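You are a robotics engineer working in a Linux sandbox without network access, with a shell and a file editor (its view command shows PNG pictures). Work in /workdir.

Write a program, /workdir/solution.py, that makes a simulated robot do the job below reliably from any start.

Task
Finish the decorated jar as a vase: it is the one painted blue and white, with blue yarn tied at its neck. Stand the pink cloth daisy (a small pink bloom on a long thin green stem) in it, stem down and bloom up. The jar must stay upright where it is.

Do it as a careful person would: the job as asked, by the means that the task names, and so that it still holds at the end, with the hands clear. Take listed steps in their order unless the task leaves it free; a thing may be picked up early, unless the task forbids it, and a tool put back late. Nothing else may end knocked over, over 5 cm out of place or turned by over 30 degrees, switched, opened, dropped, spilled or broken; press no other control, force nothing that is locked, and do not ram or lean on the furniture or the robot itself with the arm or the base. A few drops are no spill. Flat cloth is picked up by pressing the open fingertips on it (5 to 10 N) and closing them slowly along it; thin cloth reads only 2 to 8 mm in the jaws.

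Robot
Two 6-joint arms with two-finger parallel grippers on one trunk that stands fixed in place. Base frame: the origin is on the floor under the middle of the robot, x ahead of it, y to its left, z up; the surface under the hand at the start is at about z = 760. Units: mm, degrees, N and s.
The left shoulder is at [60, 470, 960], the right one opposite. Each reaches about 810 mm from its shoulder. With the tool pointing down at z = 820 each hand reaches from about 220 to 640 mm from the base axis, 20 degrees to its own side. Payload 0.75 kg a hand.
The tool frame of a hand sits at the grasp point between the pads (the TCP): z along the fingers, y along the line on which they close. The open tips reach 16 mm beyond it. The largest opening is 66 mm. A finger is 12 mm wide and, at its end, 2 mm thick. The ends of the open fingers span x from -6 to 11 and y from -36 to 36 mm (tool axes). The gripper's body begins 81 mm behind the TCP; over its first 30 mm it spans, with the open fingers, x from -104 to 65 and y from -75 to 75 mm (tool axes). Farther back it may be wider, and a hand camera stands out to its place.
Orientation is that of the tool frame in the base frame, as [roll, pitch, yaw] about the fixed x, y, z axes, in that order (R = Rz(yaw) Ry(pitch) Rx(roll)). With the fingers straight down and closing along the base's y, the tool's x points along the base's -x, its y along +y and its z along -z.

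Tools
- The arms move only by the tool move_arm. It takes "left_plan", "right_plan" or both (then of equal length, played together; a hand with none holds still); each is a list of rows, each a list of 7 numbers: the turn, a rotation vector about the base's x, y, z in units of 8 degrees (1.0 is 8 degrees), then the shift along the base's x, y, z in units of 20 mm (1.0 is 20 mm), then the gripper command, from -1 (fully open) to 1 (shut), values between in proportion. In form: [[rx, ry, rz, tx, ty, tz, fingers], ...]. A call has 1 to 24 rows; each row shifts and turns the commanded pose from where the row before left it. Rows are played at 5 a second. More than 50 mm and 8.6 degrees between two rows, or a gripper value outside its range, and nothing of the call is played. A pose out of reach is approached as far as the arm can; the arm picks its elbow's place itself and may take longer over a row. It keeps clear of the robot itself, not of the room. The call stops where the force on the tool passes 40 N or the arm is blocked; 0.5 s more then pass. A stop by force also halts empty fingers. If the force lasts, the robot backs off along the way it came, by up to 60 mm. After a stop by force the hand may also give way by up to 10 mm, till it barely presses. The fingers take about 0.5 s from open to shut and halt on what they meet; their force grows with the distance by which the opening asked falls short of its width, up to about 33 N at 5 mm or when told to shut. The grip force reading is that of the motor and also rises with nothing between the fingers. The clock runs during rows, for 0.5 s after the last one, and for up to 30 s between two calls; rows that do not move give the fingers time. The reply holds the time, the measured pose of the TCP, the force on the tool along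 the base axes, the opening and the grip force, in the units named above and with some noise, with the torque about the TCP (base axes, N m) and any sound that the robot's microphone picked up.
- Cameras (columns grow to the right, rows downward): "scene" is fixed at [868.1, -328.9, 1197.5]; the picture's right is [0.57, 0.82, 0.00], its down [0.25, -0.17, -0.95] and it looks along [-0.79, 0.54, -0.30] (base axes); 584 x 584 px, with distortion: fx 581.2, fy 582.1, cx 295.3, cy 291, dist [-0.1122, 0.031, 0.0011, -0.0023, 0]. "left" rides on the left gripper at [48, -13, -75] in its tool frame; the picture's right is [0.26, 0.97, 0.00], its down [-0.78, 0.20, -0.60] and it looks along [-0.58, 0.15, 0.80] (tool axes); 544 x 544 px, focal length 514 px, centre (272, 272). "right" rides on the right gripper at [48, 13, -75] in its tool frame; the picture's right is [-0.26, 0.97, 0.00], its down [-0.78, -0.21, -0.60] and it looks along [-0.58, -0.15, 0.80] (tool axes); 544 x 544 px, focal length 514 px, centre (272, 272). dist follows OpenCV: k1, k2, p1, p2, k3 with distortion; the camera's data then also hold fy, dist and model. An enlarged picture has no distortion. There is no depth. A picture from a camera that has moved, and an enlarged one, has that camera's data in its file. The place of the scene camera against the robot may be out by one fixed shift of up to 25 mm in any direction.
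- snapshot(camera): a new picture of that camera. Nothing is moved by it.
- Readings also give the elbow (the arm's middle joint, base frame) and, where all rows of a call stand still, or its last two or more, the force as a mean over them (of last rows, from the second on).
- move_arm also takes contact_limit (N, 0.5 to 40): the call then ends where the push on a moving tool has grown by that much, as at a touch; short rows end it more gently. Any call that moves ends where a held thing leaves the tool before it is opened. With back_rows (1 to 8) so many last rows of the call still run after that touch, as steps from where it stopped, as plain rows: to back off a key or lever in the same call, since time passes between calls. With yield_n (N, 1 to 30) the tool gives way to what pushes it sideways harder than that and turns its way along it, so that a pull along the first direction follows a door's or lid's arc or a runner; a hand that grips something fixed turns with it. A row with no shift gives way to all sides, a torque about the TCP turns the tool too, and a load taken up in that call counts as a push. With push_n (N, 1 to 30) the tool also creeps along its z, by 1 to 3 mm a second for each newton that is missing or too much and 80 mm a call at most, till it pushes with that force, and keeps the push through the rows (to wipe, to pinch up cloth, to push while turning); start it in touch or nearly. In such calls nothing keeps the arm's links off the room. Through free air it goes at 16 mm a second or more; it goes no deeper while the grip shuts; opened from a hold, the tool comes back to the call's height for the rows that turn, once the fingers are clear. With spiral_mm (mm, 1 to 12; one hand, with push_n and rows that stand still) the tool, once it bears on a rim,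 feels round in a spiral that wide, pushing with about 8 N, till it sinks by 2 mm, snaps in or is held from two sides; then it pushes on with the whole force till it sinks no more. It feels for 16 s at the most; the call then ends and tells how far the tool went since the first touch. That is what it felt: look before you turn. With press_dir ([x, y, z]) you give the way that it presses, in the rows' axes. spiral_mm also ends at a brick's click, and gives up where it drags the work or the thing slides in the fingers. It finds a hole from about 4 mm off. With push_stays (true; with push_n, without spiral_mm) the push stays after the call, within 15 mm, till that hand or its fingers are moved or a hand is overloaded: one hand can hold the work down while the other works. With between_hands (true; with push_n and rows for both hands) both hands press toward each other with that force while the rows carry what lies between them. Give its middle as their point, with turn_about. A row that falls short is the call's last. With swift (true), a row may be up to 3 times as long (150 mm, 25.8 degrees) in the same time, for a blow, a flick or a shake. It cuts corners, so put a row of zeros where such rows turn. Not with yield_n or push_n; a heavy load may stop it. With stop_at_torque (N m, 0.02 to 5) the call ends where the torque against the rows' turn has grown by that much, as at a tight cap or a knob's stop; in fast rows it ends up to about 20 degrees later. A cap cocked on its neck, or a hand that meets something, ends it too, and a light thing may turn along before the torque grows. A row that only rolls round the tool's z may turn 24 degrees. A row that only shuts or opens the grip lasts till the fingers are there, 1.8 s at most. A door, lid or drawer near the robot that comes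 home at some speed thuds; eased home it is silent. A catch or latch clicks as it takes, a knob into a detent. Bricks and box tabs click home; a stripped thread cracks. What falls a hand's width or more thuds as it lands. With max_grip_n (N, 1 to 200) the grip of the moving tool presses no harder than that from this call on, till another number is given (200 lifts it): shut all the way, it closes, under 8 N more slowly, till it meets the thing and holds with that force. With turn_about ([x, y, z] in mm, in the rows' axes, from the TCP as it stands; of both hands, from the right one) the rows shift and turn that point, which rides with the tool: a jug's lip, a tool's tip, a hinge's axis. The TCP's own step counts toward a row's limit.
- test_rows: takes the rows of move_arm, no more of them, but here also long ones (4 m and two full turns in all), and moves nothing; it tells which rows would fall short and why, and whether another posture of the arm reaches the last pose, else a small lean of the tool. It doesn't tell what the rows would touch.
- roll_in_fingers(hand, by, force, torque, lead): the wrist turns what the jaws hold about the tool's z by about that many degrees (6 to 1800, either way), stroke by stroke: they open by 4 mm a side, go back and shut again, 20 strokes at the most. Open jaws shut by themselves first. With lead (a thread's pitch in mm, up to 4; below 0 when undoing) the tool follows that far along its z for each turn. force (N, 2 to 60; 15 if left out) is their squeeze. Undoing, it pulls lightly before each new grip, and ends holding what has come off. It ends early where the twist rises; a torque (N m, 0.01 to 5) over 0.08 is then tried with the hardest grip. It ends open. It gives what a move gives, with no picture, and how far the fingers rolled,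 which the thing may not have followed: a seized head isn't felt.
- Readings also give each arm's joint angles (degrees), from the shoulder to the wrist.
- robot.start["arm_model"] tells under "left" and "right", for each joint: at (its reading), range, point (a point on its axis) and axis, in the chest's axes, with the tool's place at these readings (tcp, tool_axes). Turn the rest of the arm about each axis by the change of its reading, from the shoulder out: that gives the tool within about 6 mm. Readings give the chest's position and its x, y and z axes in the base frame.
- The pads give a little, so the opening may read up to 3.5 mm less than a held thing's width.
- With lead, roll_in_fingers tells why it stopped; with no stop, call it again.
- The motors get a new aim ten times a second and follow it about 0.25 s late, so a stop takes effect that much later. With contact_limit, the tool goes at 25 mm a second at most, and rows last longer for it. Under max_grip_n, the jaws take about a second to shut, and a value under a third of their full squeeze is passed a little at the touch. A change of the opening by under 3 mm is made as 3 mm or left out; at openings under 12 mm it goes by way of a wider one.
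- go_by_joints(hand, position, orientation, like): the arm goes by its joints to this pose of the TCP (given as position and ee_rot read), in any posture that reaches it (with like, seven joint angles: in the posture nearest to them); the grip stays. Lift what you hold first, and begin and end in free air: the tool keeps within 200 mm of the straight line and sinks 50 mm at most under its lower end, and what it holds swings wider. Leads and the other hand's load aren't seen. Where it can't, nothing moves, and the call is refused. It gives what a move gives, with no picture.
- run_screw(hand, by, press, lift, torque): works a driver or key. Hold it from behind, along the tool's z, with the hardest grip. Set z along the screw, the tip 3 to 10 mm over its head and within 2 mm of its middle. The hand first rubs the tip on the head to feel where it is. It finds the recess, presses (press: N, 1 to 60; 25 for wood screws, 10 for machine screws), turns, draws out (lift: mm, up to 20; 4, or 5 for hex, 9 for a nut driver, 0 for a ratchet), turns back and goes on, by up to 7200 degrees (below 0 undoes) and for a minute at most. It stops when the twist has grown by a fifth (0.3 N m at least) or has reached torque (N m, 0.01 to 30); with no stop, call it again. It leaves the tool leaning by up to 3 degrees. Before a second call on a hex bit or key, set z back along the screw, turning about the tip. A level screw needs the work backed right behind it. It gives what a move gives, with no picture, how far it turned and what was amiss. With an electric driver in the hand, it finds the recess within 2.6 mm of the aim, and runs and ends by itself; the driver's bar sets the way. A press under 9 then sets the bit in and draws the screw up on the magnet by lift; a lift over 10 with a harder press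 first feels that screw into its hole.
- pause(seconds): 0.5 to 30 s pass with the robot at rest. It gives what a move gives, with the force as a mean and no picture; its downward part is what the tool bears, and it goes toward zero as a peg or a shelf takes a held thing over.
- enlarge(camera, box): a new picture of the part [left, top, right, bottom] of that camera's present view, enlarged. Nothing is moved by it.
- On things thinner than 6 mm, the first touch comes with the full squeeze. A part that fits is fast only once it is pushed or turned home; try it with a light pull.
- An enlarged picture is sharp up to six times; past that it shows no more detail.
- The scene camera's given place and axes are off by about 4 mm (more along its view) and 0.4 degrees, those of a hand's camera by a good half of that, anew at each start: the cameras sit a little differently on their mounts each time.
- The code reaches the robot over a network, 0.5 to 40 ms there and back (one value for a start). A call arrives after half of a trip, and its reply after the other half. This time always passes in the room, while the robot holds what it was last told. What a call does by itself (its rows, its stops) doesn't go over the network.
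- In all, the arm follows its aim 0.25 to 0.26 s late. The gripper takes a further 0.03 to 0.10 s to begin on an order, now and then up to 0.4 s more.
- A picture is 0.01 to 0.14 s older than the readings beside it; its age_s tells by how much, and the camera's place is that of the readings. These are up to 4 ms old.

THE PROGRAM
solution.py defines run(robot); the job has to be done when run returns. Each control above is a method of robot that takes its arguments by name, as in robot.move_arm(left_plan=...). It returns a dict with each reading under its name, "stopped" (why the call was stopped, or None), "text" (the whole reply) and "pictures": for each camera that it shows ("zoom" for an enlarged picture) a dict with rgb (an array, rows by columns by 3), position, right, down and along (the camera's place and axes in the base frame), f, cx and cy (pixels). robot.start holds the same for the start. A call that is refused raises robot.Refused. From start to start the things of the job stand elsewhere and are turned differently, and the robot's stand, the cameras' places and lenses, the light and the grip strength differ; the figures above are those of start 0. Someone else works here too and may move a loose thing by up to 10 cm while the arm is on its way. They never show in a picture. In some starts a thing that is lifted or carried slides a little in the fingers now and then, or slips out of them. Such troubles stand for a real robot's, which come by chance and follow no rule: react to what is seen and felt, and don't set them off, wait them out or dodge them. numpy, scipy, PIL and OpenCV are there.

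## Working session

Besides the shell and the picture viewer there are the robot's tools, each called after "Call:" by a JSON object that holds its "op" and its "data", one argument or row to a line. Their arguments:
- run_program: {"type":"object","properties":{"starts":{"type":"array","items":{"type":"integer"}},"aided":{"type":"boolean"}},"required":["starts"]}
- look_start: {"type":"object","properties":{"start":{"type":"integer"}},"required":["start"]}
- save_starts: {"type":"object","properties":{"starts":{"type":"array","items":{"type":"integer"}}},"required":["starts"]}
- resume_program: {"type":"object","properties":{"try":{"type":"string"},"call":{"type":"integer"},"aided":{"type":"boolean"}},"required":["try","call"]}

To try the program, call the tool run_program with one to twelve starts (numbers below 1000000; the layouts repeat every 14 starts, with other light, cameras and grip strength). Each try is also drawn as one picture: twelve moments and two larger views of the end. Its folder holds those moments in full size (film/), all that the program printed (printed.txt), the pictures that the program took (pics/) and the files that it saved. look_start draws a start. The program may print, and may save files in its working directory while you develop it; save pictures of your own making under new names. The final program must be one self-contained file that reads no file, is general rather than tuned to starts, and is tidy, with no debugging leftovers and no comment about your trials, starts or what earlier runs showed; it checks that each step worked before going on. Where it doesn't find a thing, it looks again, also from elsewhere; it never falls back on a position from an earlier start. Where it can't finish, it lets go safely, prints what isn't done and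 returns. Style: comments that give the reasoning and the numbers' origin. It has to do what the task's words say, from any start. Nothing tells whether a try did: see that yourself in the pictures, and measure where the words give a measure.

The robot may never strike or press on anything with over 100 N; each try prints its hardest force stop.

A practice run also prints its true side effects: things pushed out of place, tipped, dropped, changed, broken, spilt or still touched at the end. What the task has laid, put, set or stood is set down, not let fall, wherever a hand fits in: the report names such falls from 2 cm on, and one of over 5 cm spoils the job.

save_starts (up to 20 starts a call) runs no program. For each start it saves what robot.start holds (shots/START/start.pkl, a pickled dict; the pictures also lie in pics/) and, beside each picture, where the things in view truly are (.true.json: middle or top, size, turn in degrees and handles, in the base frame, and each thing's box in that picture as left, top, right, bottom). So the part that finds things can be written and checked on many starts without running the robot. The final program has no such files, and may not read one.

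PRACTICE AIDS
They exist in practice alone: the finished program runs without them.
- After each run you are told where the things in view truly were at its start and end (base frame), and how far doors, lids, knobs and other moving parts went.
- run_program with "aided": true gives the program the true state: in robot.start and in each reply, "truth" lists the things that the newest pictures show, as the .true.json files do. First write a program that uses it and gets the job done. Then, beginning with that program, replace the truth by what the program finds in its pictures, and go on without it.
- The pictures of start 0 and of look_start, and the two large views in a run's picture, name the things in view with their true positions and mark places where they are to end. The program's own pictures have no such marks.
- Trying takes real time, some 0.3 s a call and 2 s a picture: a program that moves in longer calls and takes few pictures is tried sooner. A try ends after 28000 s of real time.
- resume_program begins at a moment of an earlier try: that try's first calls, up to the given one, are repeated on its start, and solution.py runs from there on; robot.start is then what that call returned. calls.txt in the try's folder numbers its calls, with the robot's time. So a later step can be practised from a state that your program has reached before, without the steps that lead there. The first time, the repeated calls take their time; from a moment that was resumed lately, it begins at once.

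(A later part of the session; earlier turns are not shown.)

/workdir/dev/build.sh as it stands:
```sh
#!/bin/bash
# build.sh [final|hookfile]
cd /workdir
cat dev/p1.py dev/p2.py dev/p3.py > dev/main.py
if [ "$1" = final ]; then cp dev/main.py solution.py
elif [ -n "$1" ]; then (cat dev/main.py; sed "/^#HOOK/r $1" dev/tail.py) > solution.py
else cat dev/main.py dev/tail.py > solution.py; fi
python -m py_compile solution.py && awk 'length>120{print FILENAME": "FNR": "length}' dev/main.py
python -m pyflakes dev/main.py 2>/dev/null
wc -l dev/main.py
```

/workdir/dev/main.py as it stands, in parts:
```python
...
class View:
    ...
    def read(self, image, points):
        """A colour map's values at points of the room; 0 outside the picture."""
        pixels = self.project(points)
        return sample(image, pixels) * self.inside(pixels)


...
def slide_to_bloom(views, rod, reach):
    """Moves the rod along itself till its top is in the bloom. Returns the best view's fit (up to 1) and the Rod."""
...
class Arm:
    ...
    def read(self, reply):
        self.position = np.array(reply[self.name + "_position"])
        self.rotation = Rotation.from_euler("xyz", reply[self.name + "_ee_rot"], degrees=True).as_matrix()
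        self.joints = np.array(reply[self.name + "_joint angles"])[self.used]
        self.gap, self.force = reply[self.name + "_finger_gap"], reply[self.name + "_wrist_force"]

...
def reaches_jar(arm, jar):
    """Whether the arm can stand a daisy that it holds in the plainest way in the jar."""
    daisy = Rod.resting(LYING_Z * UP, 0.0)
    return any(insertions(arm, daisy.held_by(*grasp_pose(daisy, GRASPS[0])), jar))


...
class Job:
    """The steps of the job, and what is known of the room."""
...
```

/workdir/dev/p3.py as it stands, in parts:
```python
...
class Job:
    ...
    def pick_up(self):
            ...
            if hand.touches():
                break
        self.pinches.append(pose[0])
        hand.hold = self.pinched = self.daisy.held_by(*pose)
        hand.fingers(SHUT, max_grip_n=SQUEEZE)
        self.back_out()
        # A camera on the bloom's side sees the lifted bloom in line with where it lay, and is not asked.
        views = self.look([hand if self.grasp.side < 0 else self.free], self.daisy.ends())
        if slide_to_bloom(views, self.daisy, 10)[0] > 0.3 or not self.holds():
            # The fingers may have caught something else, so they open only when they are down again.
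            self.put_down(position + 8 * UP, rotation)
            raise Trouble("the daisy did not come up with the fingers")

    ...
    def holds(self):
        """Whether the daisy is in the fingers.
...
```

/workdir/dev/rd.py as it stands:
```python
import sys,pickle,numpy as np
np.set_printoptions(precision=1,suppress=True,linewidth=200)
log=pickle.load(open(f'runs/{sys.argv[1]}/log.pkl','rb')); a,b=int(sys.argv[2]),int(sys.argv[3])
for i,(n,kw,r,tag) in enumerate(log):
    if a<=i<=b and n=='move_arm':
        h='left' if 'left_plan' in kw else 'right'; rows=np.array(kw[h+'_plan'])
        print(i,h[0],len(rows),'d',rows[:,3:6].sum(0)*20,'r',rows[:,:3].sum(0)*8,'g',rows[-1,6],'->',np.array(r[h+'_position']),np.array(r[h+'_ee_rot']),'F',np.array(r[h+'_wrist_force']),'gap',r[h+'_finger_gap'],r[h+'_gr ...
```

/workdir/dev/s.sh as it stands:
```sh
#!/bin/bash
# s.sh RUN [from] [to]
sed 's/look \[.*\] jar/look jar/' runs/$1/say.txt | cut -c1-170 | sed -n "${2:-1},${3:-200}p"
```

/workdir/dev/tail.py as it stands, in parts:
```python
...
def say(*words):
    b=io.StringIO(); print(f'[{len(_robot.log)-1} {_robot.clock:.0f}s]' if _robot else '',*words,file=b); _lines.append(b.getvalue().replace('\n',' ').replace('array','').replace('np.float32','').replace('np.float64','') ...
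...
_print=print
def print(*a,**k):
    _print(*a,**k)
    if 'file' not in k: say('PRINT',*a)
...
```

```bash
cd /workdir && ls runs/017_start166 && cat runs/017_start166/printed.txt | head -30 && cat runs/017_start166/say.txt | head -120
```

```text
calls.txt
film
film.png
log.pkl
pics
printed.txt
say.txt
solution.py
Trouble: the daisy has left the fingers
The daisy stands in the jar.
cpu 20
[4 1s] look [('s', 149, ([  0. ,   0.3,   0.1,  -7. ,   3.3, -10.7])), ('l', 127, ([ 2.8, -3.9, -3.8, -1.2, -1.7,  2.7])), ('r', 134, ([-0.5,  0.9, -1.2,  2. ,  1.3,  0.2]))] jar [464.6 -77.7 760. ] 
[5 1s]     bloom 0.52 slid 5.5 
[5 1s]    resting scene 64 [[269.6  82.  780. ]  [459.4 181.5 762.2]] 
[5 1s] spot [[269.6  82.  780. ]  [459.4 181.5 762.2]] 
[5 1s] plan (30, 'left', (32, -1, 5, 0), 280) cpu 0.4 
[6 8s] aim right True [ 64.5 -27.3 112.5 -13.7  72.4  19. ] 
[15 17s] look [('s', 388, ([  0.1,   0.2,   0.1,  -9.5,   3.5, -12.4])), ('l', 61, ([ 4.4, -3.1, -6.6,  2.2,  3.5,  4.6])), ('r', 272, ([-0.1,  1.2, -1.1,  1.1,  1.3, -1. ]))] jar [465.7 -81.6 760. ] 
[15 17s]     traces ['l'] [('l', 53, 78)] spread 0 
[15 17s]     traces ['s', 'r'] [('s', 31, 189), ('r', 29, 145)] spread 24 
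[15 17s]     bloom 0.37 slid 9.8 
[15 17s]   lying moved [-15.9  29.8   1.3] height [18.6  1.9] 
[17 22s]     settle left [-0.4 -0.2  1.4] calls 2 
[21 24s] look [('s', 388, ([  0.1,   0.3,   0.2,  -9.8,   3.5, -13.1])), ('l', 42, ([ 2.7, -3.3, -7. ,  0. ,  5.2,  2.3]))] jar [470.4 -96.6 760. ] 
[21 24s]     traces ['l'] [('l', 32, 53)] spread 0 
[21 24s]     traces ['s'] [] spread 0 
[21 24s]     bloom 0.68 slid -8.1 
[21 24s]   lying moved [ 7.4  3.5 -0.7] height [17.8  1.2] 
[23 26s]     settle left [-0.   0.4 -1. ] calls 2 
[27 28s] look [('s', 388, ([  0.1,   0.3,   0.2,  -9.9,   3.6, -13.6])), ('l', 29, ([ 0.8, -2.3, -6.5,  0. ,  5. ,  2. ]))] jar [469.9 -96.6 760. ] 
[27 28s]     traces ['l'] [('l', 30, 44)] spread 0 
[27 28s]     traces ['s'] [] spread 0 
[27 28s]     bloom 0.76 slid -3.3 
[27 28s]   lying moved [ 3.2  0.7 -0.3] height [17.5  0.9] 
[28 29s]     settle left [-1.3 -0.   0.5] calls 1 
[29 31s] fingers 0.4 gap 19.8 at [291.6 124.9 798.9] 
[31 33s]     settle left [-0.3  1.2  0.2] calls 2 
[32 36s] fingers 1.0 gap 0.0 at [289.8 124.7 781.6] 
[37 39s] look [('s', 388, ([  0.1,   0.3,   0.3,  -9.9,   4.2, -13.9])), ('l', 80, ([ 3.2, -3.2, -6.5,  1.5,  1.8,  2.4]))] jar [469.5 -97.  760. ] 
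[37 39s]     bloom 0.27 slid 4.8 
[38 39s] holds True gap 0.0 calls 1 
[41 41s] look [('s', 388, ([  0.1,   0.3,   0.3,  -9.9,   4.2, -13.9])), ('r', 272, ([-0.1,  1.2, -1. ,  1.7, -0.6, -2.6]))] jar [463.9 -84.2 760. ] 
[49 49s] look [('s', 388, ([  0.1,   0.3,   0.3,  -9.9,   4.2, -13.9])), ('r', 272, ([-0.1,  1.2, -1. ,  1.7, -0.6, -2.6]))] jar [463.9 -84.4 760. ] 
[49 49s]     traces ['s', 'r'] [] spread 0 
[49 49s] holds False gap 0.0 calls 6 
[49 49s] PRINT Trouble: the daisy has left the fingers 
[54 51s] look [('s', 388, ([  0.1,   0.3,   0.3,  -9.9,   4.2, -13.9])), ('r', 272, ([-0.1,  1.2, -1. ,  1.7, -0.6, -2.6]))] jar [462.7 -83.1 760. ] 
[56 58s] aim left True [ 90.4  13.4  54.4 -22.7 104.   46.6] 
[61 60s] look [('s', 461, ([  0. ,   0.3,   0.3,  -9.9,   5.5, -14.1])), ('l', 226, ([ 1.8, -4.8, -2.2, -5. , -6.1,  1. ]))] jar [462.3 -83.1 760. ] 
[62 64s] aim right True [  0.   -8.4  81.1  21.1 101.2 -84.2] 
[67 65s] look [('s', 507, ([  0. ,   0.2,   0.2, -10.3,   5.6, -14.1])), ('r', 254, ([ 0.5,  1. , -0.7,  1.2,  6. , -0.9]))] jar [465.  -89.3 760. ] 
[68 68s] aim left True [ 71.2  -4.1  76.6 -10.1  90.5  15.3] 
[73 69s] look [('s', 507, ([  0. ,   0.2,   0.2, -10.4,   5.5, -14.1])), ('l', 270, ([ 2.9, -4.9, -2.7, -3.8, -2.6, -1.1]))] jar [460.9 -80.8 760. ] 
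[73 69s] stands False 
[77 72s] look [('s', 507, ([  0. ,   0.2,   0.2, -10.4,   5.5, -14.1])), ('l', 270, ([ 2.9, -4.9, -2.7, -3.8, -2.6, -1.1])), ('r', 305, ([ 0.5,  1. , -0.7,  1.2,  6. , -1. ]))] jar [465.5 -83.9 760. ] 
[78 72s]     bloom 0.58 slid 3.7 
[78 72s]    resting scene 40 [[252.5 104.8 767.5]  [458.  167.9 761.8]] 
[78 72s]     bloom 0.37 slid 8.5 
[78 72s]    resting left 0 [[ 552.8 -786.8  767.6]  [ 767.7 -789.5  761.9]] 
[79 72s]     bloom 0.38 slid 6.3 
[79 72s]    resting right 133 [[251.8 102.3 767.5]  [454.6 173.4 761.9]] 
[79 72s] spot [[251.8 102.3 767.5]  [454.6 173.4 761.9]] 
[79 72s] plan (52, 'left', (32, -1, -5, 0), 280) cpu 0.4 
[80 76s] aim right True [ 44.8 -45.3 123.4  -1.3  72.  -13.6] 
[89 83s] look [('s', 507, ([  0. ,   0.2,   0.2, -10.3,   5.5, -14.1])), ('l', 102, ([ 3.7, -3.6, -6.5,  1. ,  2.9,  0.7])), ('r', 264, ([ 0.1,  1.3, -0.9,  1.9,  3.5, -1.8]))] jar [465.5 -84.6 760. ] 
[89 83s]     traces ['l'] [('l', 52, 73)] spread 0 
[89 83s]     traces ['s', 'r'] [('r', 56, 174), ('s', 53, 189)] spread 19 
[89 83s]     bloom 0.69 slid 5.6 
[89 83s]   lying moved [-2.7 12.5 -0.5] height [6.2 1.5] 
[91 88s]     settle left [0.4 0.2 0.3] calls 2 
[95 89s] look [('s', 507, ([  0. ,   0.2,   0.2, -10.3,   5.5, -14.1])), ('l', 84, ([ 2.5, -2.7, -7.2,  0.4,  4.9, -0.4]))] jar [470.4 -95.  760. ] 
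[95 89s]     traces ['l'] [('l', 38, 53)] spread 0 
[95 89s]     traces ['s'] [('s', 53, 189)] spread 0 
[95 89s]     bloom 0.72 slid 15.3 
[95 89s]   lying moved [-0.9 -0.9 -4.5] height [1.7 1.6] 
[96 91s]     settle left [-0.5  1.  -1.5] calls 1 
[100 92s] look [('s', 507, ([  0. ,   0.2,   0.2, -10.3,   5.5, -14.1])), ('l', 0, ([ 2.5, -2.7, -7.2,  0.4,  4.9, -0.4]))] jar [470.5 -94.8 760. ] 
[100 92s]     traces ['l'] [('l', 39, 39)] spread 0 
[100 92s]     traces ['s'] [('s', 57, 189)] spread 0 
[100 92s]     bloom 0.67 slid 3.1 
[100 92s]   lying moved [-0.5  0.1 -1. ] height [0.7 1.8] 
[101 93s]     settle left [0.2 0.2 1.2] calls 1 
[102 96s] fingers 0.4 gap 19.8 at [274.4 119.3 791.1] 
[104 98s]     settle left [ 0.2  1.1 -2.6] calls 2 
[105 100s] STOPPED stopped in row 1 (left hand): the force on the tool passed its limit at 40 N (the readings are from after the stop); the commanded pose is now the measured one 
[106 102s] fingers 1.0 gap 1.3 at [274.7 120.9 780.3] 
[111 105s] look [('s', 507, ([  0. ,   0.2,   0.2, -10.3,   5.5, -14.1])), ('l', 17, ([ 2.5, -2.4, -6. ,  2.4,  3.4, -1.5]))] jar [470.7 -94.9 760. ] 
[111 105s]     bloom 0.0 slid 0.0 
[111 105s] holds True gap 1.6 calls 0 
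[114 107s] look [('s', 507, ([  0. ,   0.2,   0.2, -10.3,   5.5, -14.1])), ('r', 264, ([ 0.1,  1.3, -0.9,  1.9,  3.5, -1.8]))] jar [464.9 -84.4 760. ] 
[116 114s] holds True gap 1.3 calls 0 
[121 115s] look [('s', 507, ([  0. ,   0.2,   0.2, -10.3,   5.5, -14.1])), ('r', 264, ([ 0.1,  1.3, -0.9,  1.9,  3.5, -1.8]))] jar [461.9 -85.8 760. ] 
[121 115s]     traces ['s', 'r'] [('r', 150, 160), ('s', 111, 160)] spread 70 
[121 115s]     bloom 0.47 slid -18.8 
[121 115s]   held tip [  1.6   3.  180.4] moved [[-21.8 -11.8 -22. ]  [ -2.2   3.3 -20.3]] tilt 7.5 swing 7 rimgap 27 
[123 118s]     settle left [-0.8 -0.2  1. ] calls 2 
[123 118s] holds True gap 1.3 calls 0 
[128 119s] look [('s', 507, ([  0. ,   0.2,   0.2, -10.3,   5.5, -14.1])), ('r', 264, ([ 0.1,  1.3, -0.9,  1.9,  3.5, -1.8]))] jar [462.1 -85.4 760. ] 
[128 119s]     traces ['s', 'r'] [('r', 159, 160), ('s', 119, 160)] spread 67 
[128 119s]     bloom 0.5 slid -5.2 
[128 119s]   held tip [ -2.6   1.2 154.1] moved [[ 0.1 -1.6 -5.2]  [-1.6  1.7 -5.2]] tilt 1.1 swing 7 rimgap 26 
[132 124s]     settle left [-1.7  0.3  5.5] calls 4 
[132 124s] holds True gap 1.3 calls 0 
[137 124s] look [('s', 507, ([  0. ,   0.2,   0.2, -10.3,   5.5, -14.1])), ('r', 264, ([ 0.1,  1.3, -0.9,  1.9,  3.5, -1.8]))] jar [462.3 -85.2 760. ] 
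[137 124s]     traces ['s', 'r'] [('r', 154, 160), ('s', 119, 160)] spread 67 
[137 124s]     bloom 0.48 slid 1.3 
[137 124s]   held tip [ -0.9   0.6 155.8] moved [[ 0.1 -0.4  1.3]  [-0.6  0.2  1.3]] tilt 0.8 swing 7 rimgap 26 
[139 128s]     settle left [ 1.4 -0.5  2.5] calls 2 
[139 128s] holds True gap 1.3 calls 0 
[144 130s] look [('s', 507, ([  0. ,   0.2,   0.2, -10.3,   5.5, -14.1])), ('r', 264, ([ 0.1,  1.3, -0.9,  1.9,  3.5, -1.8]))] jar [462.1 -85.1 760. ] 
[144 130s]     traces ['s', 'r'] [('r', 129, 140), ('s', 100, 140)] spread 67 
[144 130s]     bloom 0.59 slid 0.5 
[144 130s]   held tip [ -3.4  -1.2 108. ] moved [[-2.9 -0.1  0.5]  [-2.6 -1.2  0.5]] tilt 0.5 swing 7 rimgap 26 
[145 132s]     settle left [ 0.8  1.7 -1.8] calls 1 
[145 132s] holds True gap 1.6 calls 0 
[150 133s] look [('s', 507, ([  0. ,   0.2,   0.2, -10.3,   5.5, -14.1])), ('r', 264, ([ 0.1,  1.3, -0.9,  1.9,  3.5, -1.8]))] jar [463.3 -85.1 760. ] 
[150 133s]     traces ['s', 'r'] [('r', 83, 90), ('s', 52, 90)] spread 66 
[150 133s]     bloom 0.59 slid 0.5 
[150 133s]   held tip [-5.3 -7.2 57.4] moved [[ 1.8  4.2  0.2]  [-4.3 -4.6  0.5]] tilt 2.9 swing 4 rimgap 28 
[153 139s] fingers -1.0 gap 65.9 at [485.3 -75.2 978.2] 
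[160 146s] look [('s', 507, ([  0. ,   0.2,   0.2, -10.3,   5.5, -14.1])), ('r', 264, ([ 0.1,  1.3, -0.9,  1.9,  3.5, -1.8]))] jar [463.2 -84.8 760. ] 
[160 146s]     traces ['s', 'r'] [('r', 57, 60), ('s', 49, 60)] spread 86 
[160 146s]     stands_in True [ -1.3 -50.8 200. ] 
[160 146s] stands True 
[160 146s] PRINT The daisy stands in the jar. 
```

```bash
cd /workdir && python dev/rd.py 017_start166 100 110; python dev/rd.py 015_start82 25 40; echo; python - <<'E'
import glob,re
# value of the still-lying check after the lift
for f in sorted(glob.glob('runs/01[4-7]*/say.txt')):
    L=open(f).read().split('\n')
    for i,l in enumerate(L):
        if 'fingers 1.0' in l:
            nxt=[x for x in L[i+1:i+8] if 'bloom' in x][:1]
            h=[x for x in L[i+1:i+10] if 'holds' in x or 'PUT' in x][:1]
            print(f.split('/')[1], l.split('] ',1)[1][:30], nxt and nxt[0].split('bloom')[1], h and h[0].split('] ',1)[1])
E
```

```text
101 l 2 d [-0.9  0.8 -1.2] r [ 0.4 -0.8  0. ] g -0.3 -> [275.3 119.1 792.1] [178.5   8.1  22.1] F [ 4.4 -3.2  4.2] gap 42.9 0.0 
102 l 6 d [0. 0. 0.] r [0. 0. 0.] g 0.4 -> [274.4 119.3 791.1] [178.6   7.9  22.1] F [ 2.2 -2.7  3.1] gap 19.8 0.1 
103 l 3 d [  1.1  -0.  -13.8] r [-0.2  0.   0. ] g 0.4 -> [275.1 118.5 779.9] [178.4   7.8  22. ] F [ 1.3 -1.5 10.9] gap 20.2 0.3 
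104 l 2 d [ 0.4  0.8 -2.6] r [-0.   0.2  0.1] g 0.4 -> [275.3 118.2 779.9] [178.3   7.8  22. ] F [ 2.6 -3.8 17.3] gap 20.8 2.3 
105 l 6 d [0. 0. 0.] r [0. 0. 0.] g 1.0 -> [274.7 121.3 780.3] [178.9   7.8  22.1] F [-3.   3.9 -0.7] gap 3.5 1.2 stopped in row 1 (left hand): the force on the tool passed its limit at 40 N (the readings are from after the stop); the commanded pose is now the measured one
106 l 6 d [0. 0. 0.] r [0. 0. 0.] g 1.0 -> [274.7 120.9 780.3] [178.8   7.9  22. ] F [ 2.7 -5.5  0.2] gap 1.3 14.5 
107 l 9 d [ 0.8 -1.6 92. ] r [-0.4 -0.   0.2] g 1.0 -> [273.1 121.6 860.2] [-179.9    8.6   22.5] F [-0.6  1.6 -9.5] gap 1.6 14.9 
25 l 8 d [ -9.7  -9.1 -59.1] r [-3.4 -0.7 10.1] g -0.3 -> [285.  133.1 812.6] [177.8   0.5  16.3] F [ 2.3 -2.2  6.3] gap 43.0 0.0 
30 l 4 d [ -8.4  -8.5 -23.9] r [ 0.7 -1.2  1.9] g -0.3 -> [275.1 124.5 788.4] [178.1  -0.7  18.4] F [ 2.5 -3.2  5.3] gap 43.0 0.0 
35 l 2 d [ 2.5 -0.5  0.4] r [ 1.5 -0.2 -0.9] g -0.3 -> [275.9 126.9 785.9] [179.8  -1.3  17.7] F [-7.1 13.3  2. ] gap 43.0 0.1 
36 l 2 d [ 1.5 -2.7  2.1] r [-0.2 -0.1 -0.2] g -0.3 -> [276.7 124.9 787.7] [179.9  -1.3  17.7] F [-7.6 13.4  2.7] gap 43.0 0.0 
37 l 6 d [0. 0. 0.] r [0. 0. 0.] g 0.4 -> [276.4 123.9 787.6] [179.8  -1.1  17.8] F [-2.1  3.6  3.2] gap 20.0 0.1 
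38 l 3 d [  1.    0.3 -15.6] r [-0.1 -0.3 -0.3] g 0.4 -> [277.7 122.5 777.7] [179.4  -1.4  17.3] F [-4.   4.6 14.4] gap 18.7 0.1 
39 l 2 d [-0.3  1.7 -5.7] r [0.2 0.1 0.2] g 0.4 -> [278.1 121.7 777.7] [179.2  -1.4  17.2] F [-2.7  2.2 25.4] gap 17.1 0.1 
40 l 2 d [-0.7  2.5 -5.7] r [0.4 0.2 0.3] g 0.4 -> [278.3 121.3 777.5] [178.9  -1.6  17.2] F [-9.4 10.  32.2] gap 16.2 0.1 

014_start100 fingers 1.0 gap 0.0 at [ 130.2  0.0 slid 0.0  holds True gap 0.0 calls 1 
014_start114 fingers 1.0 gap 1.4 at [  60.3  0.0 slid 0.0  holds True gap 0.0 calls 1 
014_start128 fingers 1.0 gap 1.5 at [ 135.5  0.0 slid 0.0  holds True gap 1.5 calls 0 
014_start142 fingers 1.0 gap 1.5 at [ 127.8  0.0 slid 0.0  holds True gap 1.5 calls 0 
014_start156 fingers 1.0 gap 0.0 at [ 128.7  0.0 slid 0.0  holds True gap 0.0 calls 1 
014_start44 fingers 1.0 gap 1.5 at [  52.8  0.0 slid 0.0  holds True gap 1.7 calls 0 
014_start72 fingers 1.0 gap 1.4 at [ 136.5  0.0 slid 0.0  holds True gap 1.4 calls 0 
014_start86 fingers 1.0 gap 1.3 at [ 130.5  0.0 slid 0.0  holds True gap 1.3 calls 0 
015_start70 fingers 1.0 gap 1.6 at [472.9   0.0 slid 0.0  holds True gap 1.4 calls 0 
015_start71 fingers 1.0 gap 1.4 at [401.2   0.0 slid 0.0  holds True gap 1.3 calls 0 
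015_start73 fingers 1.0 gap 1.3 at [330.8   0.0 slid 0.0  holds True gap 1.3 calls 0 
015_start74 fingers 1.0 gap 1.3 at [469.    0.0 slid 0.0  holds True gap 1.3 calls 0 
015_start75 fingers 1.0 gap 0.0 at [308.5   0.0 slid 0.0  holds True gap 0.0 calls 1 
015_start76 fingers 1.0 gap 1.4 at [523.1   0.0 slid 0.0  holds True gap 1.4 calls 0 
015_start77 fingers 1.0 gap 1.5 at [412.3   0.0 slid 0.0  holds True gap 1.5 calls 0 
015_start78 fingers 1.0 gap 0.0 at [538.    0.0 slid 0.0  holds True gap 0.0 calls 1 
015_start80 fingers 1.0 gap 1.4 at [368.3   0.0 slid 0.0  holds True gap 1.4 calls 0 
015_start81 fingers 1.0 gap 0.0 at [418.3   0.0 slid 0.0  holds True gap 0.0 calls 1 
015_start82 fingers 1.0 gap 1.4 at [279.2   0.0 slid 0.0  holds True gap 1.4 calls 0 
016_start107 fingers 1.0 gap 0.0 at [361.6   0.0 slid 0.0  holds True gap 0.0 calls 1 
016_start110 fingers 1.0 gap 0.0 at [277.5   0.46 slid -4.3  PUT DOWN 
016_start110 fingers 1.0 gap 2.0 at [281.5   0.0 slid 0.0  holds True gap 1.5 calls 0 
016_start124 fingers 1.0 gap 1.4 at [283.9   0.0 slid 0.0  holds True gap 1.4 calls 0 
016_start138 fingers 1.0 gap 1.5 at [281.   [] holds True gap 0.0 calls 1 
016_start138 fingers 1.0 gap 1.3 at [278.1   0.0 slid 0.0  holds True gap 1.3 calls 0 
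016_start152 fingers 1.0 gap 1.4 at [273.3   0.0 slid 0.0  holds True gap 1.4 calls 0 
016_start82 fingers 1.0 gap 1.6 at [276.9   0.0 slid 0.0  holds True gap 1.4 calls 0 
016_start83 fingers 1.0 gap 0.0 at [355.3   0.0 slid 0.0  holds True gap 0.0 calls 1 
016_start84 fingers 1.0 gap 0.0 at [453.3   0.0 slid 0.0  holds True gap 0.0 calls 1 
016_start85 fingers 1.0 gap 1.2 at [401.9   0.0 slid 0.0  holds True gap 1.2 calls 0 
016_start87 fingers 1.0 gap 1.4 at [327.5   0.0 slid 0.0  holds True gap 1.4 calls 0 
016_start93 fingers 1.0 gap 0.0 at [362.3   0.0 slid 0.0  holds True gap 0.0 calls 1 
016_start96 fingers 1.0 gap 1.5 at [275.8   0.0 slid 0.0  holds True gap 1.5 calls 0 
017_start110 fingers 1.0 gap 2.0 at [276.8   0.0 slid 0.0  holds True gap 1.5 calls 0 
017_start138 fingers 1.0 gap 1.5 at [277.9   0.0 slid 0.0  holds True gap 1.5 calls 0 
017_start166 fingers 1.0 gap 0.0 at [289.8   0.27 slid 4.8  holds True gap 0.0 calls 1 
017_start166 fingers 1.0 gap 1.3 at [274.7   0.0 slid 0.0  holds True gap 1.6 calls 0 
017_start18 fingers 1.0 gap 1.4 at [468.9   0.0 slid 0.0  holds True gap 1.4 calls 0 
017_start180 fingers 1.0 gap 1.4 at [285.6   0.0 slid 0.0  holds True gap 1.4 calls 0 
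017_start194 fingers 1.0 gap 1.4 at [274.3   0.0 slid 0.0  holds True gap 1.4 calls 0 
017_start208 fingers 1.0 gap 1.4 at [275.6   0.0 slid 0.0  holds True gap 1.4 calls 0 
017_start222 fingers 1.0 gap 1.8 at [275.    0.0 slid -9.2  holds True gap 1.5 calls 0 
017_start88 fingers 1.0 gap 1.4 at [470.9   0.0 slid 0.0  holds True gap 1.4 calls 0 
017_start89 fingers 1.0 gap 1.4 at [310.1   0.0 slid 0.0  holds True gap 1.4 calls 0 
017_start90 fingers 1.0 gap 1.9 at [577.7   0.0 slid 0.0  holds True gap 1.6 calls 0 
017_start91 fingers 1.0 gap 1.5 at [411.3   0.0 slid 0.0  holds True gap 1.5 calls 0 
```

```bash
cd /workdir && python - <<'E'
p='dev/p3.py'; s=open(p).read()
s=s.replace("""        if slide_to_bloom(views, self.daisy, 10)[0] > 0.3 or not self.holds():""","""        if slide_to_bloom(views, self.daisy, 10)[0] > 0.15 or not self.holds():""")
open(p,'w').write(s)
E
for f in dev/h_*.py; do echo "== $f"; cat $f; done
```

```text
== dev/h_grasps.py
# hook: force odd grasps, chosen by the start's readings
_pp=plan_pick; _n=[0]
def plan_pick(arms,daisy,jar,eye,failed=()):
    global GRASPS
    _n[0]+=1
    if _n[0]>1: return _pp(arms,daisy,jar,eye,failed)
    k=int(abs(daisy.top[0])*1e6+abs(daisy.top[1])*1e5)%6
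    sel=[lambda g:g.side==1 and g.from_top<50, lambda g:g.from_top==135, lambda g:g.from_top==170, lambda g:g.tilt==25 and g.from_top<50, lambda g:g.tilt==-30 and g.from_top<50, lambda g:g.roll==10 and g.side==1 and g.from_top<50][k]
    full=GRASPS; rj=reaches_jar
    able=[a for a in arms if rj(a,jar)]
    G['reaches_jar']=lambda a,j:a in able
    GRASPS=[g for g in full if sel(g)]
    out=_pp(arms,daisy,jar,eye)
    GRASPS=full; G['reaches_jar']=rj
    _print('HOOK',k,out and out.grasp,out and bool(out.carry))
    return out or _pp(arms,daisy,jar,eye)
== dev/h_jam.py
# hook: after the first carry, push the arm outwards until its elbow jams
_go=Job.go; _n=[0]
def _g(s,arm,joints):
    _go(s,arm,joints)
    if arm.hold and not _n[0]:
        _n[0]=1
        chain,_=arm.forward(arm.joints); out=unit(chain[0,4]-arm.shoulder); far=606-distance(chain[0,4],arm.shoulder)
        try:
            arm.straight(arm.position+out*(far+20),arm.rotation,12); _print('HOOK elbow',arm.joints[2])
            arm.straight(arm.position-out*25-10*UP,arm.rotation,12)
        finally: _print('HOOK elbow',arm.joints[2])
        raise Trouble('hook')
Job.go=_g
_wrap(Arm,'unjam',lambda o,p,s: p<15 and _print('unjam',p,s.joints[2]),lambda s:s.joints[2])
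== dev/h_stands.py
# hook: the first stands() call is refused at every look, so that all its viewpoints and the second go are exercised
_st=Job.stands; _si=stands_in; _k=[0]
def _s(s):
    _k[0]+=1
    return _st(s)
Job.stands=_s
def stands_in(jar,bloom,views):
    o=_si(jar,bloom,views)
    if o: _print('HOOK stands_in true in call',_k[0],[v.station.name[0] for v in views])
    return o and _k[0]>1
```

```bash
cd /workdir && cat > dev/h_search.py <<'E'
# hook: the daisy is "not seen" in the first looks, so that the search is exercised; it is then only believed from a hand's camera
_sd=Job.spot_daisy; _k=[0]
def _s(s,views):
    _k[0]+=1
    if _k[0]<=3: return None
    return _sd(s,[v for v in views if v.station.name!='scene'])
Job.spot_daisy=_s
E
dev/build.sh dev/h_search.py
```

```text
1438 dev/main.py
```

Call:
{"op": "run_program", "data": {
  "starts": [0,2,5,8,12,13],
  "aided": true
}}

```text
start 0: the program ran to its end; ended at 88 s after 89 calls; force stops 0; side effects: none; picture: runs/018_start0/film.png
truly, at the start (base frame, mm): cloth daisy middle [455.0, 115.0, 781.0], turned 91.0 degrees; leaf-patterned jar middle [405.0, -64.0, 827.0], turned -32.0 degrees; banding wheel head middle [630.0, 320.0, 814.0], turned to -0.0 degrees (shut 0.0, open 360.0); square glass jar middle [565.0, 495.0, 822.0], turned -90.0 degrees; banding wheel middle [630.0, 320.0, 781.0], turned -90.0 degrees
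truly, at the end (base frame, mm): cloth daisy middle [408.0, -58.0, 869.0], turned -22.0 degrees; leaf-patterned jar middle [405.0, -64.0, 827.0], turned -32.0 degrees
truly, parts that move: banding wheel head turns from 0 (shut) to 360 (open) degrees: -0 at the start, -0 to -0 on the way, -0 at the end
The daisy stands in the jar.
cpu 14

start 2: the program ran to its end; ended at 137 s after 133 calls; force stops 0; side effects: none; picture: runs/018_start2/film.png
truly, at the start (base frame, mm): cloth daisy middle [216.0, -702.0, 781.0], turned -162.0 degrees; leaf-patterned jar middle [34.0, -927.0, 827.0], turned 44.0 degrees
truly, at the end (base frame, mm): cloth daisy middle [33.0, -927.0, 869.0], turned -104.0 degrees; leaf-patterned jar middle [34.0, -927.0, 827.0], turned 44.0 degrees; length of yarn middle [27.0, -1088.0, 767.0]; banding wheel head middle [420.0, -1030.0, 814.0], turned to -0.0 degrees (shut 0.0, open 360.0); banding wheel middle [420.0, -1030.0, 781.0], turned -180.0 degrees
truly, parts that move: banding wheel head turns from 0 (shut) to 360 (open) degrees: -0 at the start, -0 to -0 on the way, -0 at the end
Trouble: the daisy is no longer where it was seen
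The daisy stands in the jar.
cpu 29

start 5: the program ran to its end; ended at 97 s after 105 calls; force stops 0; side effects: none; picture: runs/018_start5/film.png
truly, at the start (base frame, mm): cloth daisy middle [377.0, 164.0, 781.0], turned -150.0 degrees; leaf-patterned jar middle [488.0, -59.0, 827.0], turned -97.0 degrees; length of yarn middle [396.0, 74.0, 752.0]; banding wheel head middle [630.0, 320.0, 814.0], turned to -0.0 degrees (shut 0.0, open 360.0)
truly, at the end (base frame, mm): cloth daisy middle [491.0, -58.0, 868.0], turned -74.0 degrees; leaf-patterned jar middle [488.0, -59.0, 827.0], turned -97.0 degrees; length of yarn middle [396.0, 74.0, 752.0]
truly, parts that move: banding wheel head turns from 0 (shut) to 360 (open) degrees: -0 at the start, -0 to -0 on the way, -0 at the end
The daisy stands in the jar.
cpu 15

start 8: the program ran to its end; ended at 84 s after 97 calls; force stops 0; side effects: none; picture: runs/018_start8/film.png
truly, at the start (base frame, mm): cloth daisy middle [459.0, 78.0, 781.0], turned 7.0 degrees; leaf-patterned jar middle [489.0, -51.0, 827.0], turned 152.0 degrees
truly, at the end (base frame, mm): cloth daisy middle [489.0, -56.0, 869.0], turned -28.0 degrees; leaf-patterned jar middle [489.0, -51.0, 827.0], turned 152.0 degrees; length of yarn middle [618.0, -169.0, 768.0]
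truly, parts that move: banding wheel head turns from 0 (shut) to 360 (open) degrees: -0 at the start, -0 to -0 on the way, -0 at the end
The daisy stands in the jar.
cpu 14

start 12: the program ran to its end; ended at 97 s after 104 calls; force stops 0; side effects: none; picture: runs/018_start12/film.png
truly, at the start (base frame, mm): cloth daisy middle [361.0, 141.0, 775.0], turned -168.0 degrees; leaf-patterned jar middle [468.0, -86.0, 827.0], turned -109.0 degrees; length of yarn middle [401.0, 55.0, 732.0]
truly, at the end (base frame, mm): cloth daisy middle [472.0, -85.0, 868.0], turned -80.0 degrees; leaf-patterned jar middle [468.0, -86.0, 827.0], turned -109.0 degrees; length of yarn middle [401.0, 54.0, 732.0]
truly, parts that move: banding wheel head turns from 0 (shut) to 360 (open) degrees: -0 at the start, -0 to -0 on the way, -0 at the end
The daisy stands in the jar.
cpu 16

start 13: the program ran to its end; ended at 86 s after 92 calls; force stops 0; side effects: none; picture: runs/018_start13/film.png
truly, at the start (base frame, mm): cloth daisy middle [427.0, -12.0, 781.0], turned 146.0 degrees; leaf-patterned jar middle [479.0, -318.0, 827.0], turned 106.0 degrees; length of yarn middle [618.0, -401.0, 767.0]; banding wheel head middle [630.0, 120.0, 814.0], turned to -0.0 degrees (shut 0.0, open 360.0)
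truly, at the end (base frame, mm): cloth daisy middle [474.0, -320.0, 869.0], turned 109.0 degrees; leaf-patterned jar middle [479.0, -318.0, 827.0], turned 106.0 degrees; length of yarn middle [618.0, -401.0, 767.0]
truly, parts that move: banding wheel head turns from 0 (shut) to 360 (open) degrees: -0 at the start, -0 to -0 on the way, -0 at the end
The daisy stands in the jar.
cpu 13
```

```bash
cd /workdir && cat > dev/h_relay.py <<'E'
# hook: the arm that would be chosen first is made unable to reach the jar, and must hand the daisy on over the table
_pp=plan_pick; _ins=insertions; _first=[]
def insertions(arm,hold,jar):
    if not _first or arm is not _first[0]:
        yield from _ins(arm,hold,jar)
def plan_pick(arms,daisy,jar,eye,failed=()):
    if _first: return _pp(arms,daisy,jar,eye,failed)
    arm=_pp(arms,daisy,jar,eye).arm
    other=[a for a in arms if a is not arm][0]
    if not reaches_jar(other,jar):
        _print('HOOK other arm cannot reach'); _first.append(None); return _pp(arms,daisy,jar,eye)
    _first.append(arm)
    out=_pp([arm],daisy,jar,eye); _print('HOOK',arm.name,out.grasp,out.carry)
    return out
E
dev/build.sh dev/h_relay.py
```

```text
1438 dev/main.py
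```

Call:
{"op": "run_program", "data": {
  "starts": [0,3,4,5,9,10,12,13],
  "aided": true
}}

```text
start 0: the program ran to its end; ended at 111 s after 76 calls; force stops 0; side effects: none; picture: runs/019_start0/film.png
truly, at the start (base frame, mm): cloth daisy middle [455.0, 115.0, 781.0], turned 91.0 degrees; leaf-patterned jar middle [405.0, -64.0, 827.0], turned -32.0 degrees; banding wheel head middle [630.0, 320.0, 814.0], turned to -0.0 degrees (shut 0.0, open 360.0); square glass jar middle [565.0, 495.0, 822.0], turned -90.0 degrees; banding wheel middle [630.0, 320.0, 781.0], turned -90.0 degrees
truly, at the end (base frame, mm): cloth daisy middle [492.0, 4.0, 767.0], turned 114.0 degrees; leaf-patterned jar middle [405.0, -64.0, 827.0], turned -32.0 degrees; banding wheel head middle [630.0, 320.0, 814.0], turned to -0.0 degrees (shut 0.0, open 360.0); banding wheel middle [630.0, 320.0, 781.0], turned -90.0 degrees; length of yarn middle [231.0, -3.0, 614.0]; pearl flower middle [555.0, -544.0, 762.0], turned -90.0 degrees; pearl flower middle [555.0, -562.0, 762.0], turned -73.0 degrees; pearl flower middle [555.0, -580.0, 762.0], turned -56.0 degrees; pearl flower middle [575.0, -544.0, 762.0], turned -5.0 degrees; pearl flower middle [555.0, -598.0, 762.0], turned -39.0 degrees; pearl flower middle [575.0, -562.0, 762.0], turned 12.0 degrees; pearl flower middle [575.0, -580.0, 762.0], turned 29.0 degrees; pearl flower middle [555.0, -616.0, 762.0], turned -22.0 degrees; backing card middle [575.0, -580.0, 760.0], turned -90.0 degrees; pearl flower middle [595.0, -544.0, 762.0], turned 80.0 degrees; pearl flower middle [575.0, -598.0, 762.0], turned 46.0 degrees
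truly, parts that move: banding wheel head turns from 0 (shut) to 360 (open) degrees: -0 at the start, -0 to -0 on the way, -0 at the end
HOOK left Grasp(from_top=32, side=-1, tilt=5, roll=0) None
Trouble: the daisy is no longer where it was seen
Trouble: there is no place to lay the daisy down
Trouble: there is no place to lay the daisy down
Trouble: there is no place to lay the daisy down
Trouble: there is no place to lay the daisy down
Trouble: there is no place to lay the daisy down
Not done: the daisy was not seen standing in the jar.
cpu 57

start 3: the program ran to its end; ended at 146 s after 150 calls; force stops 0; side effects: none; picture: runs/019_start3/film.png
truly, at the start (base frame, mm): cloth daisy middle [390.0, 196.0, 780.0], turned -137.0 degrees; leaf-patterned jar middle [545.0, 79.0, 827.0], turned 99.0 degrees; length of yarn middle [465.0, 102.0, 767.0]
truly, at the end (base frame, mm): cloth daisy middle [540.0, 84.0, 867.0], turned 42.0 degrees; leaf-patterned jar middle [545.0, 79.0, 827.0], turned 99.0 degrees; length of yarn middle [466.0, 102.0, 767.0]
truly, parts that move: glue gun switch slides from 0 (shut) to 13 (open) mm: 0 at the start, 0 to 0 on the way, 0 at the end
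HOOK left Grasp(from_top=32, side=-1, tilt=5, roll=0) None
The daisy stands in the jar.
cpu 24

start 4: the program ran to its end; ended at 97 s after 58 calls; force stops 0; side effects: none; picture: runs/019_start4/film.png
truly, at the start (base frame, mm): cloth daisy middle [406.0, 242.0, 781.0], turned -35.0 degrees; leaf-patterned jar middle [411.0, -44.0, 827.0], turned 176.0 degrees; length of yarn middle [536.0, 58.0, 767.0]
truly, at the end (base frame, mm): cloth daisy middle [425.0, 182.0, 776.0], turned -60.0 degrees; leaf-patterned jar middle [411.0, -44.0, 827.0], turned 176.0 degrees; length of yarn middle [536.0, 58.0, 767.0]; pearl flower middle [605.0, -494.0, 762.0], turned -90.0 degrees; pearl flower middle [605.0, -512.0, 762.0], turned -73.0 degrees; pearl flower middle [605.0, -530.0, 762.0], turned -56.0 degrees; wooden heart middle [564.0, -615.0, 762.0], turned -90.0 degrees; pearl flower middle [605.0, -548.0, 762.0], turned -39.0 degrees; pearl flower middle [605.0, -566.0, 762.0], turned -22.0 degrees; pearl flower middle [625.0, -494.0, 762.0], turned -5.0 degrees; pearl flower middle [625.0, -512.0, 762.0], turned 12.0 degrees; pearl flower middle [625.0, -530.0, 762.0], turned 29.0 degrees; backing card middle [625.0, -530.0, 760.0], turned -90.0 degrees; pearl flower middle [625.0, -548.0, 762.0], turned 46.0 degrees; pearl flower middle [625.0, -566.0, 762.0], turned 63.0 degrees; wooden star middle [570.0, -667.0, 762.0], turned -65.0 degrees
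truly, parts that move: banding wheel head turns from 0 (shut) to 360 (open) degrees: -0 at the start, -0 to -0 on the way, -0 at the end
HOOK left Grasp(from_top=32, side=-1, tilt=5, roll=0) None
Trouble: there is no place to lay the daisy down
Trouble: there is no place to lay the daisy down
Trouble: there is no place to lay the daisy down
Trouble: there is no place to lay the daisy down
Trouble: there is no place to lay the daisy down
Not done: the daisy was not seen standing in the jar.
cpu 55

start 5: the program ran to its end; ended at 146 s after 151 calls; force stops 0; side effects: none; picture: runs/019_start5/film.png
truly, at the start (base frame, mm): cloth daisy middle [377.0, 164.0, 781.0], turned -150.0 degrees; leaf-patterned jar middle [488.0, -59.0, 827.0], turned -97.0 degrees; length of yarn middle [396.0, 74.0, 752.0]; banding wheel head middle [630.0, 320.0, 814.0], turned to -0.0 degrees (shut 0.0, open 360.0)
truly, at the end (base frame, mm): cloth daisy middle [484.0, -37.0, 859.0], turned 100.0 degrees; leaf-patterned jar middle [488.0, -59.0, 827.0], turned -97.0 degrees; length of yarn middle [396.0, 74.0, 752.0]
truly, parts that move: banding wheel head turns from 0 (shut) to 360 (open) degrees: -0 at the start, -0 to -0 on the way, -0 at the end
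HOOK left Grasp(from_top=32, side=-1, tilt=5, roll=0) None
The daisy stands in the jar.
cpu 20

start 9: the program ran to its end; ended at 144 s after 152 calls; force stops 0; side effects: none; picture: runs/019_start9/film.png
truly, at the start (base frame, mm): cloth daisy middle [333.0, 88.0, 781.0], turned -72.0 degrees; leaf-patterned jar middle [460.0, -29.0, 827.0], turned -79.0 degrees; length of yarn middle [328.0, 66.0, 764.0]
truly, at the end (base frame, mm): cloth daisy middle [475.0, -17.0, 862.0], turned -4.0 degrees; leaf-patterned jar middle [460.0, -29.0, 827.0], turned -79.0 degrees; length of yarn middle [328.0, 66.0, 764.0]
truly, parts that move: banding wheel head turns from 0 (shut) to 360 (open) degrees: -0 at the start, -0 to -0 on the way, -0 at the end
HOOK left Grasp(from_top=32, side=-1, tilt=-5, roll=10) None
The daisy stands in the jar.
cpu 23

start 10: the program ran to its end; ended at 132 s after 137 calls; force stops 0; side effects: none; picture: runs/019_start10/film.png
truly, at the start (base frame, mm): cloth daisy middle [370.0, 247.0, 781.0], turned -93.0 degrees; leaf-patterned jar middle [472.0, -84.0, 827.0], turned -82.0 degrees; length of yarn middle [358.0, 28.0, 710.0]
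truly, at the end (base frame, mm): cloth daisy middle [474.0, -94.0, 868.0], turned 3.0 degrees; leaf-patterned jar middle [472.0, -84.0, 827.0], turned -82.0 degrees; length of yarn middle [357.0, 28.0, 710.0]; banding wheel head middle [680.0, 320.0, 814.0], turned to -0.0 degrees (shut 0.0, open 360.0)
truly, parts that move: banding wheel head turns from 0 (shut) to 360 (open) degrees: -0 at the start, -0 to -0 on the way, -0 at the end
HOOK left Grasp(from_top=32, side=-1, tilt=5, roll=0) None
The daisy stands in the jar.
cpu 18

start 12: the program ran to its end; ended at 131 s after 125 calls; force stops 0; side effects: none; picture: runs/019_start12/film.png
truly, at the start (base frame, mm): cloth daisy middle [361.0, 141.0, 775.0], turned -168.0 degrees; leaf-patterned jar middle [468.0, -86.0, 827.0], turned -109.0 degrees; length of yarn middle [401.0, 55.0, 732.0]
truly, at the end (base frame, mm): cloth daisy middle [470.0, -85.0, 869.0], turned 87.0 degrees; leaf-patterned jar middle [468.0, -86.0, 827.0], turned -109.0 degrees; length of yarn middle [401.0, 54.0, 732.0]
truly, parts that move: banding wheel head turns from 0 (shut) to 360 (open) degrees: -0 at the start, -0 to -0 on the way, -0 at the end
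HOOK left Grasp(from_top=32, side=-1, tilt=5, roll=0) None
The daisy stands in the jar.
cpu 15

start 13: the program ran to its end; ended at 77 s after 84 calls; force stops 0; side effects: none; picture: runs/019_start13/film.png
truly, at the start (base frame, mm): cloth daisy middle [427.0, -12.0, 781.0], turned 146.0 degrees; leaf-patterned jar middle [479.0, -318.0, 827.0], turned 106.0 degrees; length of yarn middle [618.0, -401.0, 767.0]; banding wheel head middle [630.0, 120.0, 814.0], turned to -0.0 degrees (shut 0.0, open 360.0)
truly, at the end (base frame, mm): cloth daisy middle [480.0, -318.0, 869.0], turned 90.0 degrees; leaf-patterned jar middle [479.0, -318.0, 827.0], turned 106.0 degrees; length of yarn middle [618.0, -401.0, 767.0]
truly, parts that move: banding wheel head turns from 0 (shut) to 360 (open) degrees: -0 at the start, -0 to -0 on the way, -0 at the end
HOOK other arm cannot reach
The daisy stands in the jar.
cpu 10
```

```bash
cd /workdir && cat dev/replay.py; dev/s.sh 019_start4 1 200 | grep -v '^\[[0-9]* [0-9]*s\]     ' | awk '{c[$0]++; if (c[$0]<3) print}' | head -70
```

```text
import pickle, types, sys, numpy as np
np.set_printoptions(precision=1, suppress=True, linewidth=200)
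class End(BaseException): pass
class Fake:
    class Refused(Exception): pass
    def __init__(s, log): s.log=log; s.i=0; s.start=log[0][2]
    def __getattr__(s,name):
        def f(**kw):
            s.i+=1
            if s.i>=len(s.log) or s.log[s.i][0]!=name: raise End()
            return s.log[s.i][2]
        return f
def load(path):
    m=types.ModuleType('m'); src=open(path).read().split('# ======== dev only')[0]; exec(src,m.__dict__); return m
def replay(run, patch):
    m=load(f'runs/{run}/solution.py'); r=Fake(pickle.load(open(f'runs/{run}/log.pkl','rb'))); m.print=lambda *a:None
    patch(m,r)
    try: m.run(r)
    except End: pass
def looks(m, run):
    """Yields (index, job, views, tag) for each look in a log, with module m's vision."""
    log=pickle.load(open(f'runs/{run}/log.pkl','rb')); r=Fake(log); job=m.Job(r); views=[]; inlook=False
    for i,(name,kw,out,tag) in enumerate(log):
        if i==0: continue
        if name in('snapshot','enlarge'):
            if inlook:
                r.i=i-1; views.append(job.take(kw['camera'],kw.get('box'))); last=tag
            continue
        if views: yield i-1,job,views,last
        views=[]; inlook=name=='pause'
        for arm in job.arms:
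            if name=='pause' or arm.name+'_plan' in kw: arm.read(out)
            if arm.name+'_plan' in kw: arm.moved=True
    if views: yield len(log)-1,job,views,last
[4 2s] look jar [411.2 -45.7 760. ] 
[5 2s]    resting scene 164 [[496.6 182.2 779.9]  [319.9 303.5 762.1]] 
[5 2s]    resting left 107 [[501.  182.4 779.8]  [323.6 302.6 762. ]] 
[6 2s]    resting right 0 [[ 800.  -495.   779.7]  [ 879.8 -693.9  761.9]] 
[6 2s] spot [[496.6 182.2 779.9]  [319.9 303.5 762.1]] 
[6 2s] plan (25, 'left', (32, -1, 5, 0), 260) cpu 0.2 
[6 2s] plan (316, 'left', (32, -1, 5, 0), None) cpu 0.1 
[7 8s] park right 
[13 12s] look jar [415.2 -43.7 760. ] 
[13 12s]   lying moved [ 1.6  0.2 -1.4] height [15.9  1.8] 
[19 18s] look jar [415.4 -43.7 760. ] 
[19 18s]   lying moved [0.4 0.4 0.1] height [16.   0.9] 
[24 20s] look jar [415.4 -44.  760. ] 
[24 20s]   lying moved [-0.2 -0.8 -0.9] height [15.1  0.6] 
[26 24s] fingers 0.4 gap 20.1 at [475.6 198.8 801.5] 
[30 29s] fingers 1.0 gap 1.6 at [473.9 197.8 784.5] 
[35 32s] look jar [415.5 -44.1 760. ] 
[35 32s] holds True gap 1.6 calls 0 
[38 34s] look jar [415.3 -44.1 760. ] 
[38 34s] plan (321, 'left', (32, -1, 5, 0), None) cpu 0.2 
[38 34s] plan (316, 'left', (32, -1, 5, 0), None) cpu 0.2 
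[38 34s] plan (316, 'left', (32, -1, 5, 0), None) cpu 0.2 
[38 34s] plan (325, 'left', (32, -1, 5, 0), None) cpu 0.1 
[38 34s] plan (326, 'left', (32, -1, -5, 0), None) cpu 0.2 
[38 34s] plan (326, 'left', (32, -1, -5, 0), None) cpu 0.2 
[38 34s] plan (336, 'left', (32, -1, 5, 10), None) cpu 0.2 
[38 34s] plan (316, 'left', (32, -1, 5, 0), None) cpu 0.1 
[38 34s] plan (320, 'left', (32, -1, 5, 0), None) cpu 0.1 
[38 34s] plan (333, 'left', (32, -1, -5, 0), None) cpu 0.2 
[38 34s] plan (316, 'left', (32, -1, 5, 0), None) cpu 0.1 
[38 34s] plan (328, 'left', (32, -1, 15, 0), None) cpu 0.0 
[38 34s] plan (320, 'left', (32, -1, 5, 0), None) cpu 0.2 
[38 34s] plan (327, 'left', (32, -1, 15, 0), None) cpu 0.1 
[38 34s] plan (350, 'left', (32, -1, 15, 0), None) cpu 0.1 
[38 34s] plan (328, 'left', (32, -1, -5, 0), None) cpu 0.2 
[38 34s] plan (328, 'left', (32, -1, 15, 0), None) cpu 0.1 
[38 34s] plan (333, 'left', (32, -1, -5, 0), None) cpu 0.2 
[38 34s] plan (331, 'left', (32, -1, -5, 0), None) cpu 0.2 
[38 34s] plan (324, 'left', (32, -1, 5, 0), None) cpu 0.1 
[38 34s] plan (323, 'left', (32, -1, 5, 0), None) cpu 0.1 
[38 34s] plan (326, 'left', (32, -1, 5, 0), None) cpu 0.0 
[38 34s] plan (324, 'left', (32, -1, 5, 0), None) cpu 0.1 
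[38 34s] plan (325, 'left', (32, -1, 5, 0), None) cpu 0.2 
[38 34s] plan (321, 'left', (32, -1, 5, 0), None) cpu 0.1 
[38 34s] plan (330, 'left', (32, -1, -5, 0), None) cpu 0.2 
[38 34s] plan (323, 'left', (32, -1, 5, 0), None) cpu 0.1 
[38 34s] plan (328, 'left', (32, -1, 15, 0), None) cpu 0.1 
[38 34s] PRINT Trouble: there is no place to lay the daisy down 
[38 34s] holds True gap 1.6 calls 0 
[41 45s] look jar [415.4 -44.  760. ] 
[41 45s] plan (321, 'left', (32, -1, 5, 0), None) cpu 0.2 
[41 45s] plan (316, 'left', (32, -1, 5, 0), None) cpu 0.2 
[41 45s] plan (316, 'left', (32, -1, 5, 0), None) cpu 0.2 
[41 45s] plan (325, 'left', (32, -1, 5, 0), None) cpu 0.1 
[41 45s] plan (326, 'left', (32, -1, -5, 0), None) cpu 0.2 
[41 45s] plan (326, 'left', (32, -1, -5, 0), None) cpu 0.2 
[41 45s] plan (316, 'left', (32, -1, 5, 0), None) cpu 0.1 
[41 45s] plan (336, 'left', (32, -1, 5, 10), None) cpu 0.1 
[41 45s] plan (316, 'left', (32, -1, 5, 0), None) cpu 0.1 
[41 45s] plan (320, 'left', (32, -1, 5, 0), None) cpu 0.1 
[41 45s] plan (333, 'left', (32, -1, -5, 0), None) cpu 0.1 
[41 45s] plan (328, 'left', (32, -1, 15, 0), None) cpu 0.1 
[41 45s] plan (320, 'left', (32, -1, 5, 0), None) cpu 0.2 
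[41 45s] plan (327, 'left', (32, -1, 15, 0), None) cpu 0.1 
[41 45s] plan (350, 'left', (32, -1, 15, 0), None) cpu 0.1 
[41 45s] plan (328, 'left', (32, -1, -5, 0), None) cpu 0.1 
[41 45s] plan (328, 'left', (32, -1, 15, 0), None) cpu 0.1 
[41 45s] plan (333, 'left', (32, -1, -5, 0), None) cpu 0.2 
[41 45s] plan (331, 'left', (32, -1, -5, 0), None) cpu 0.2 
[41 45s] plan (324, 'left', (32, -1, 5, 0), None) cpu 0.1 
```

```bash
cd /workdir && dev/build.sh
```

```text
1438 dev/main.py
```

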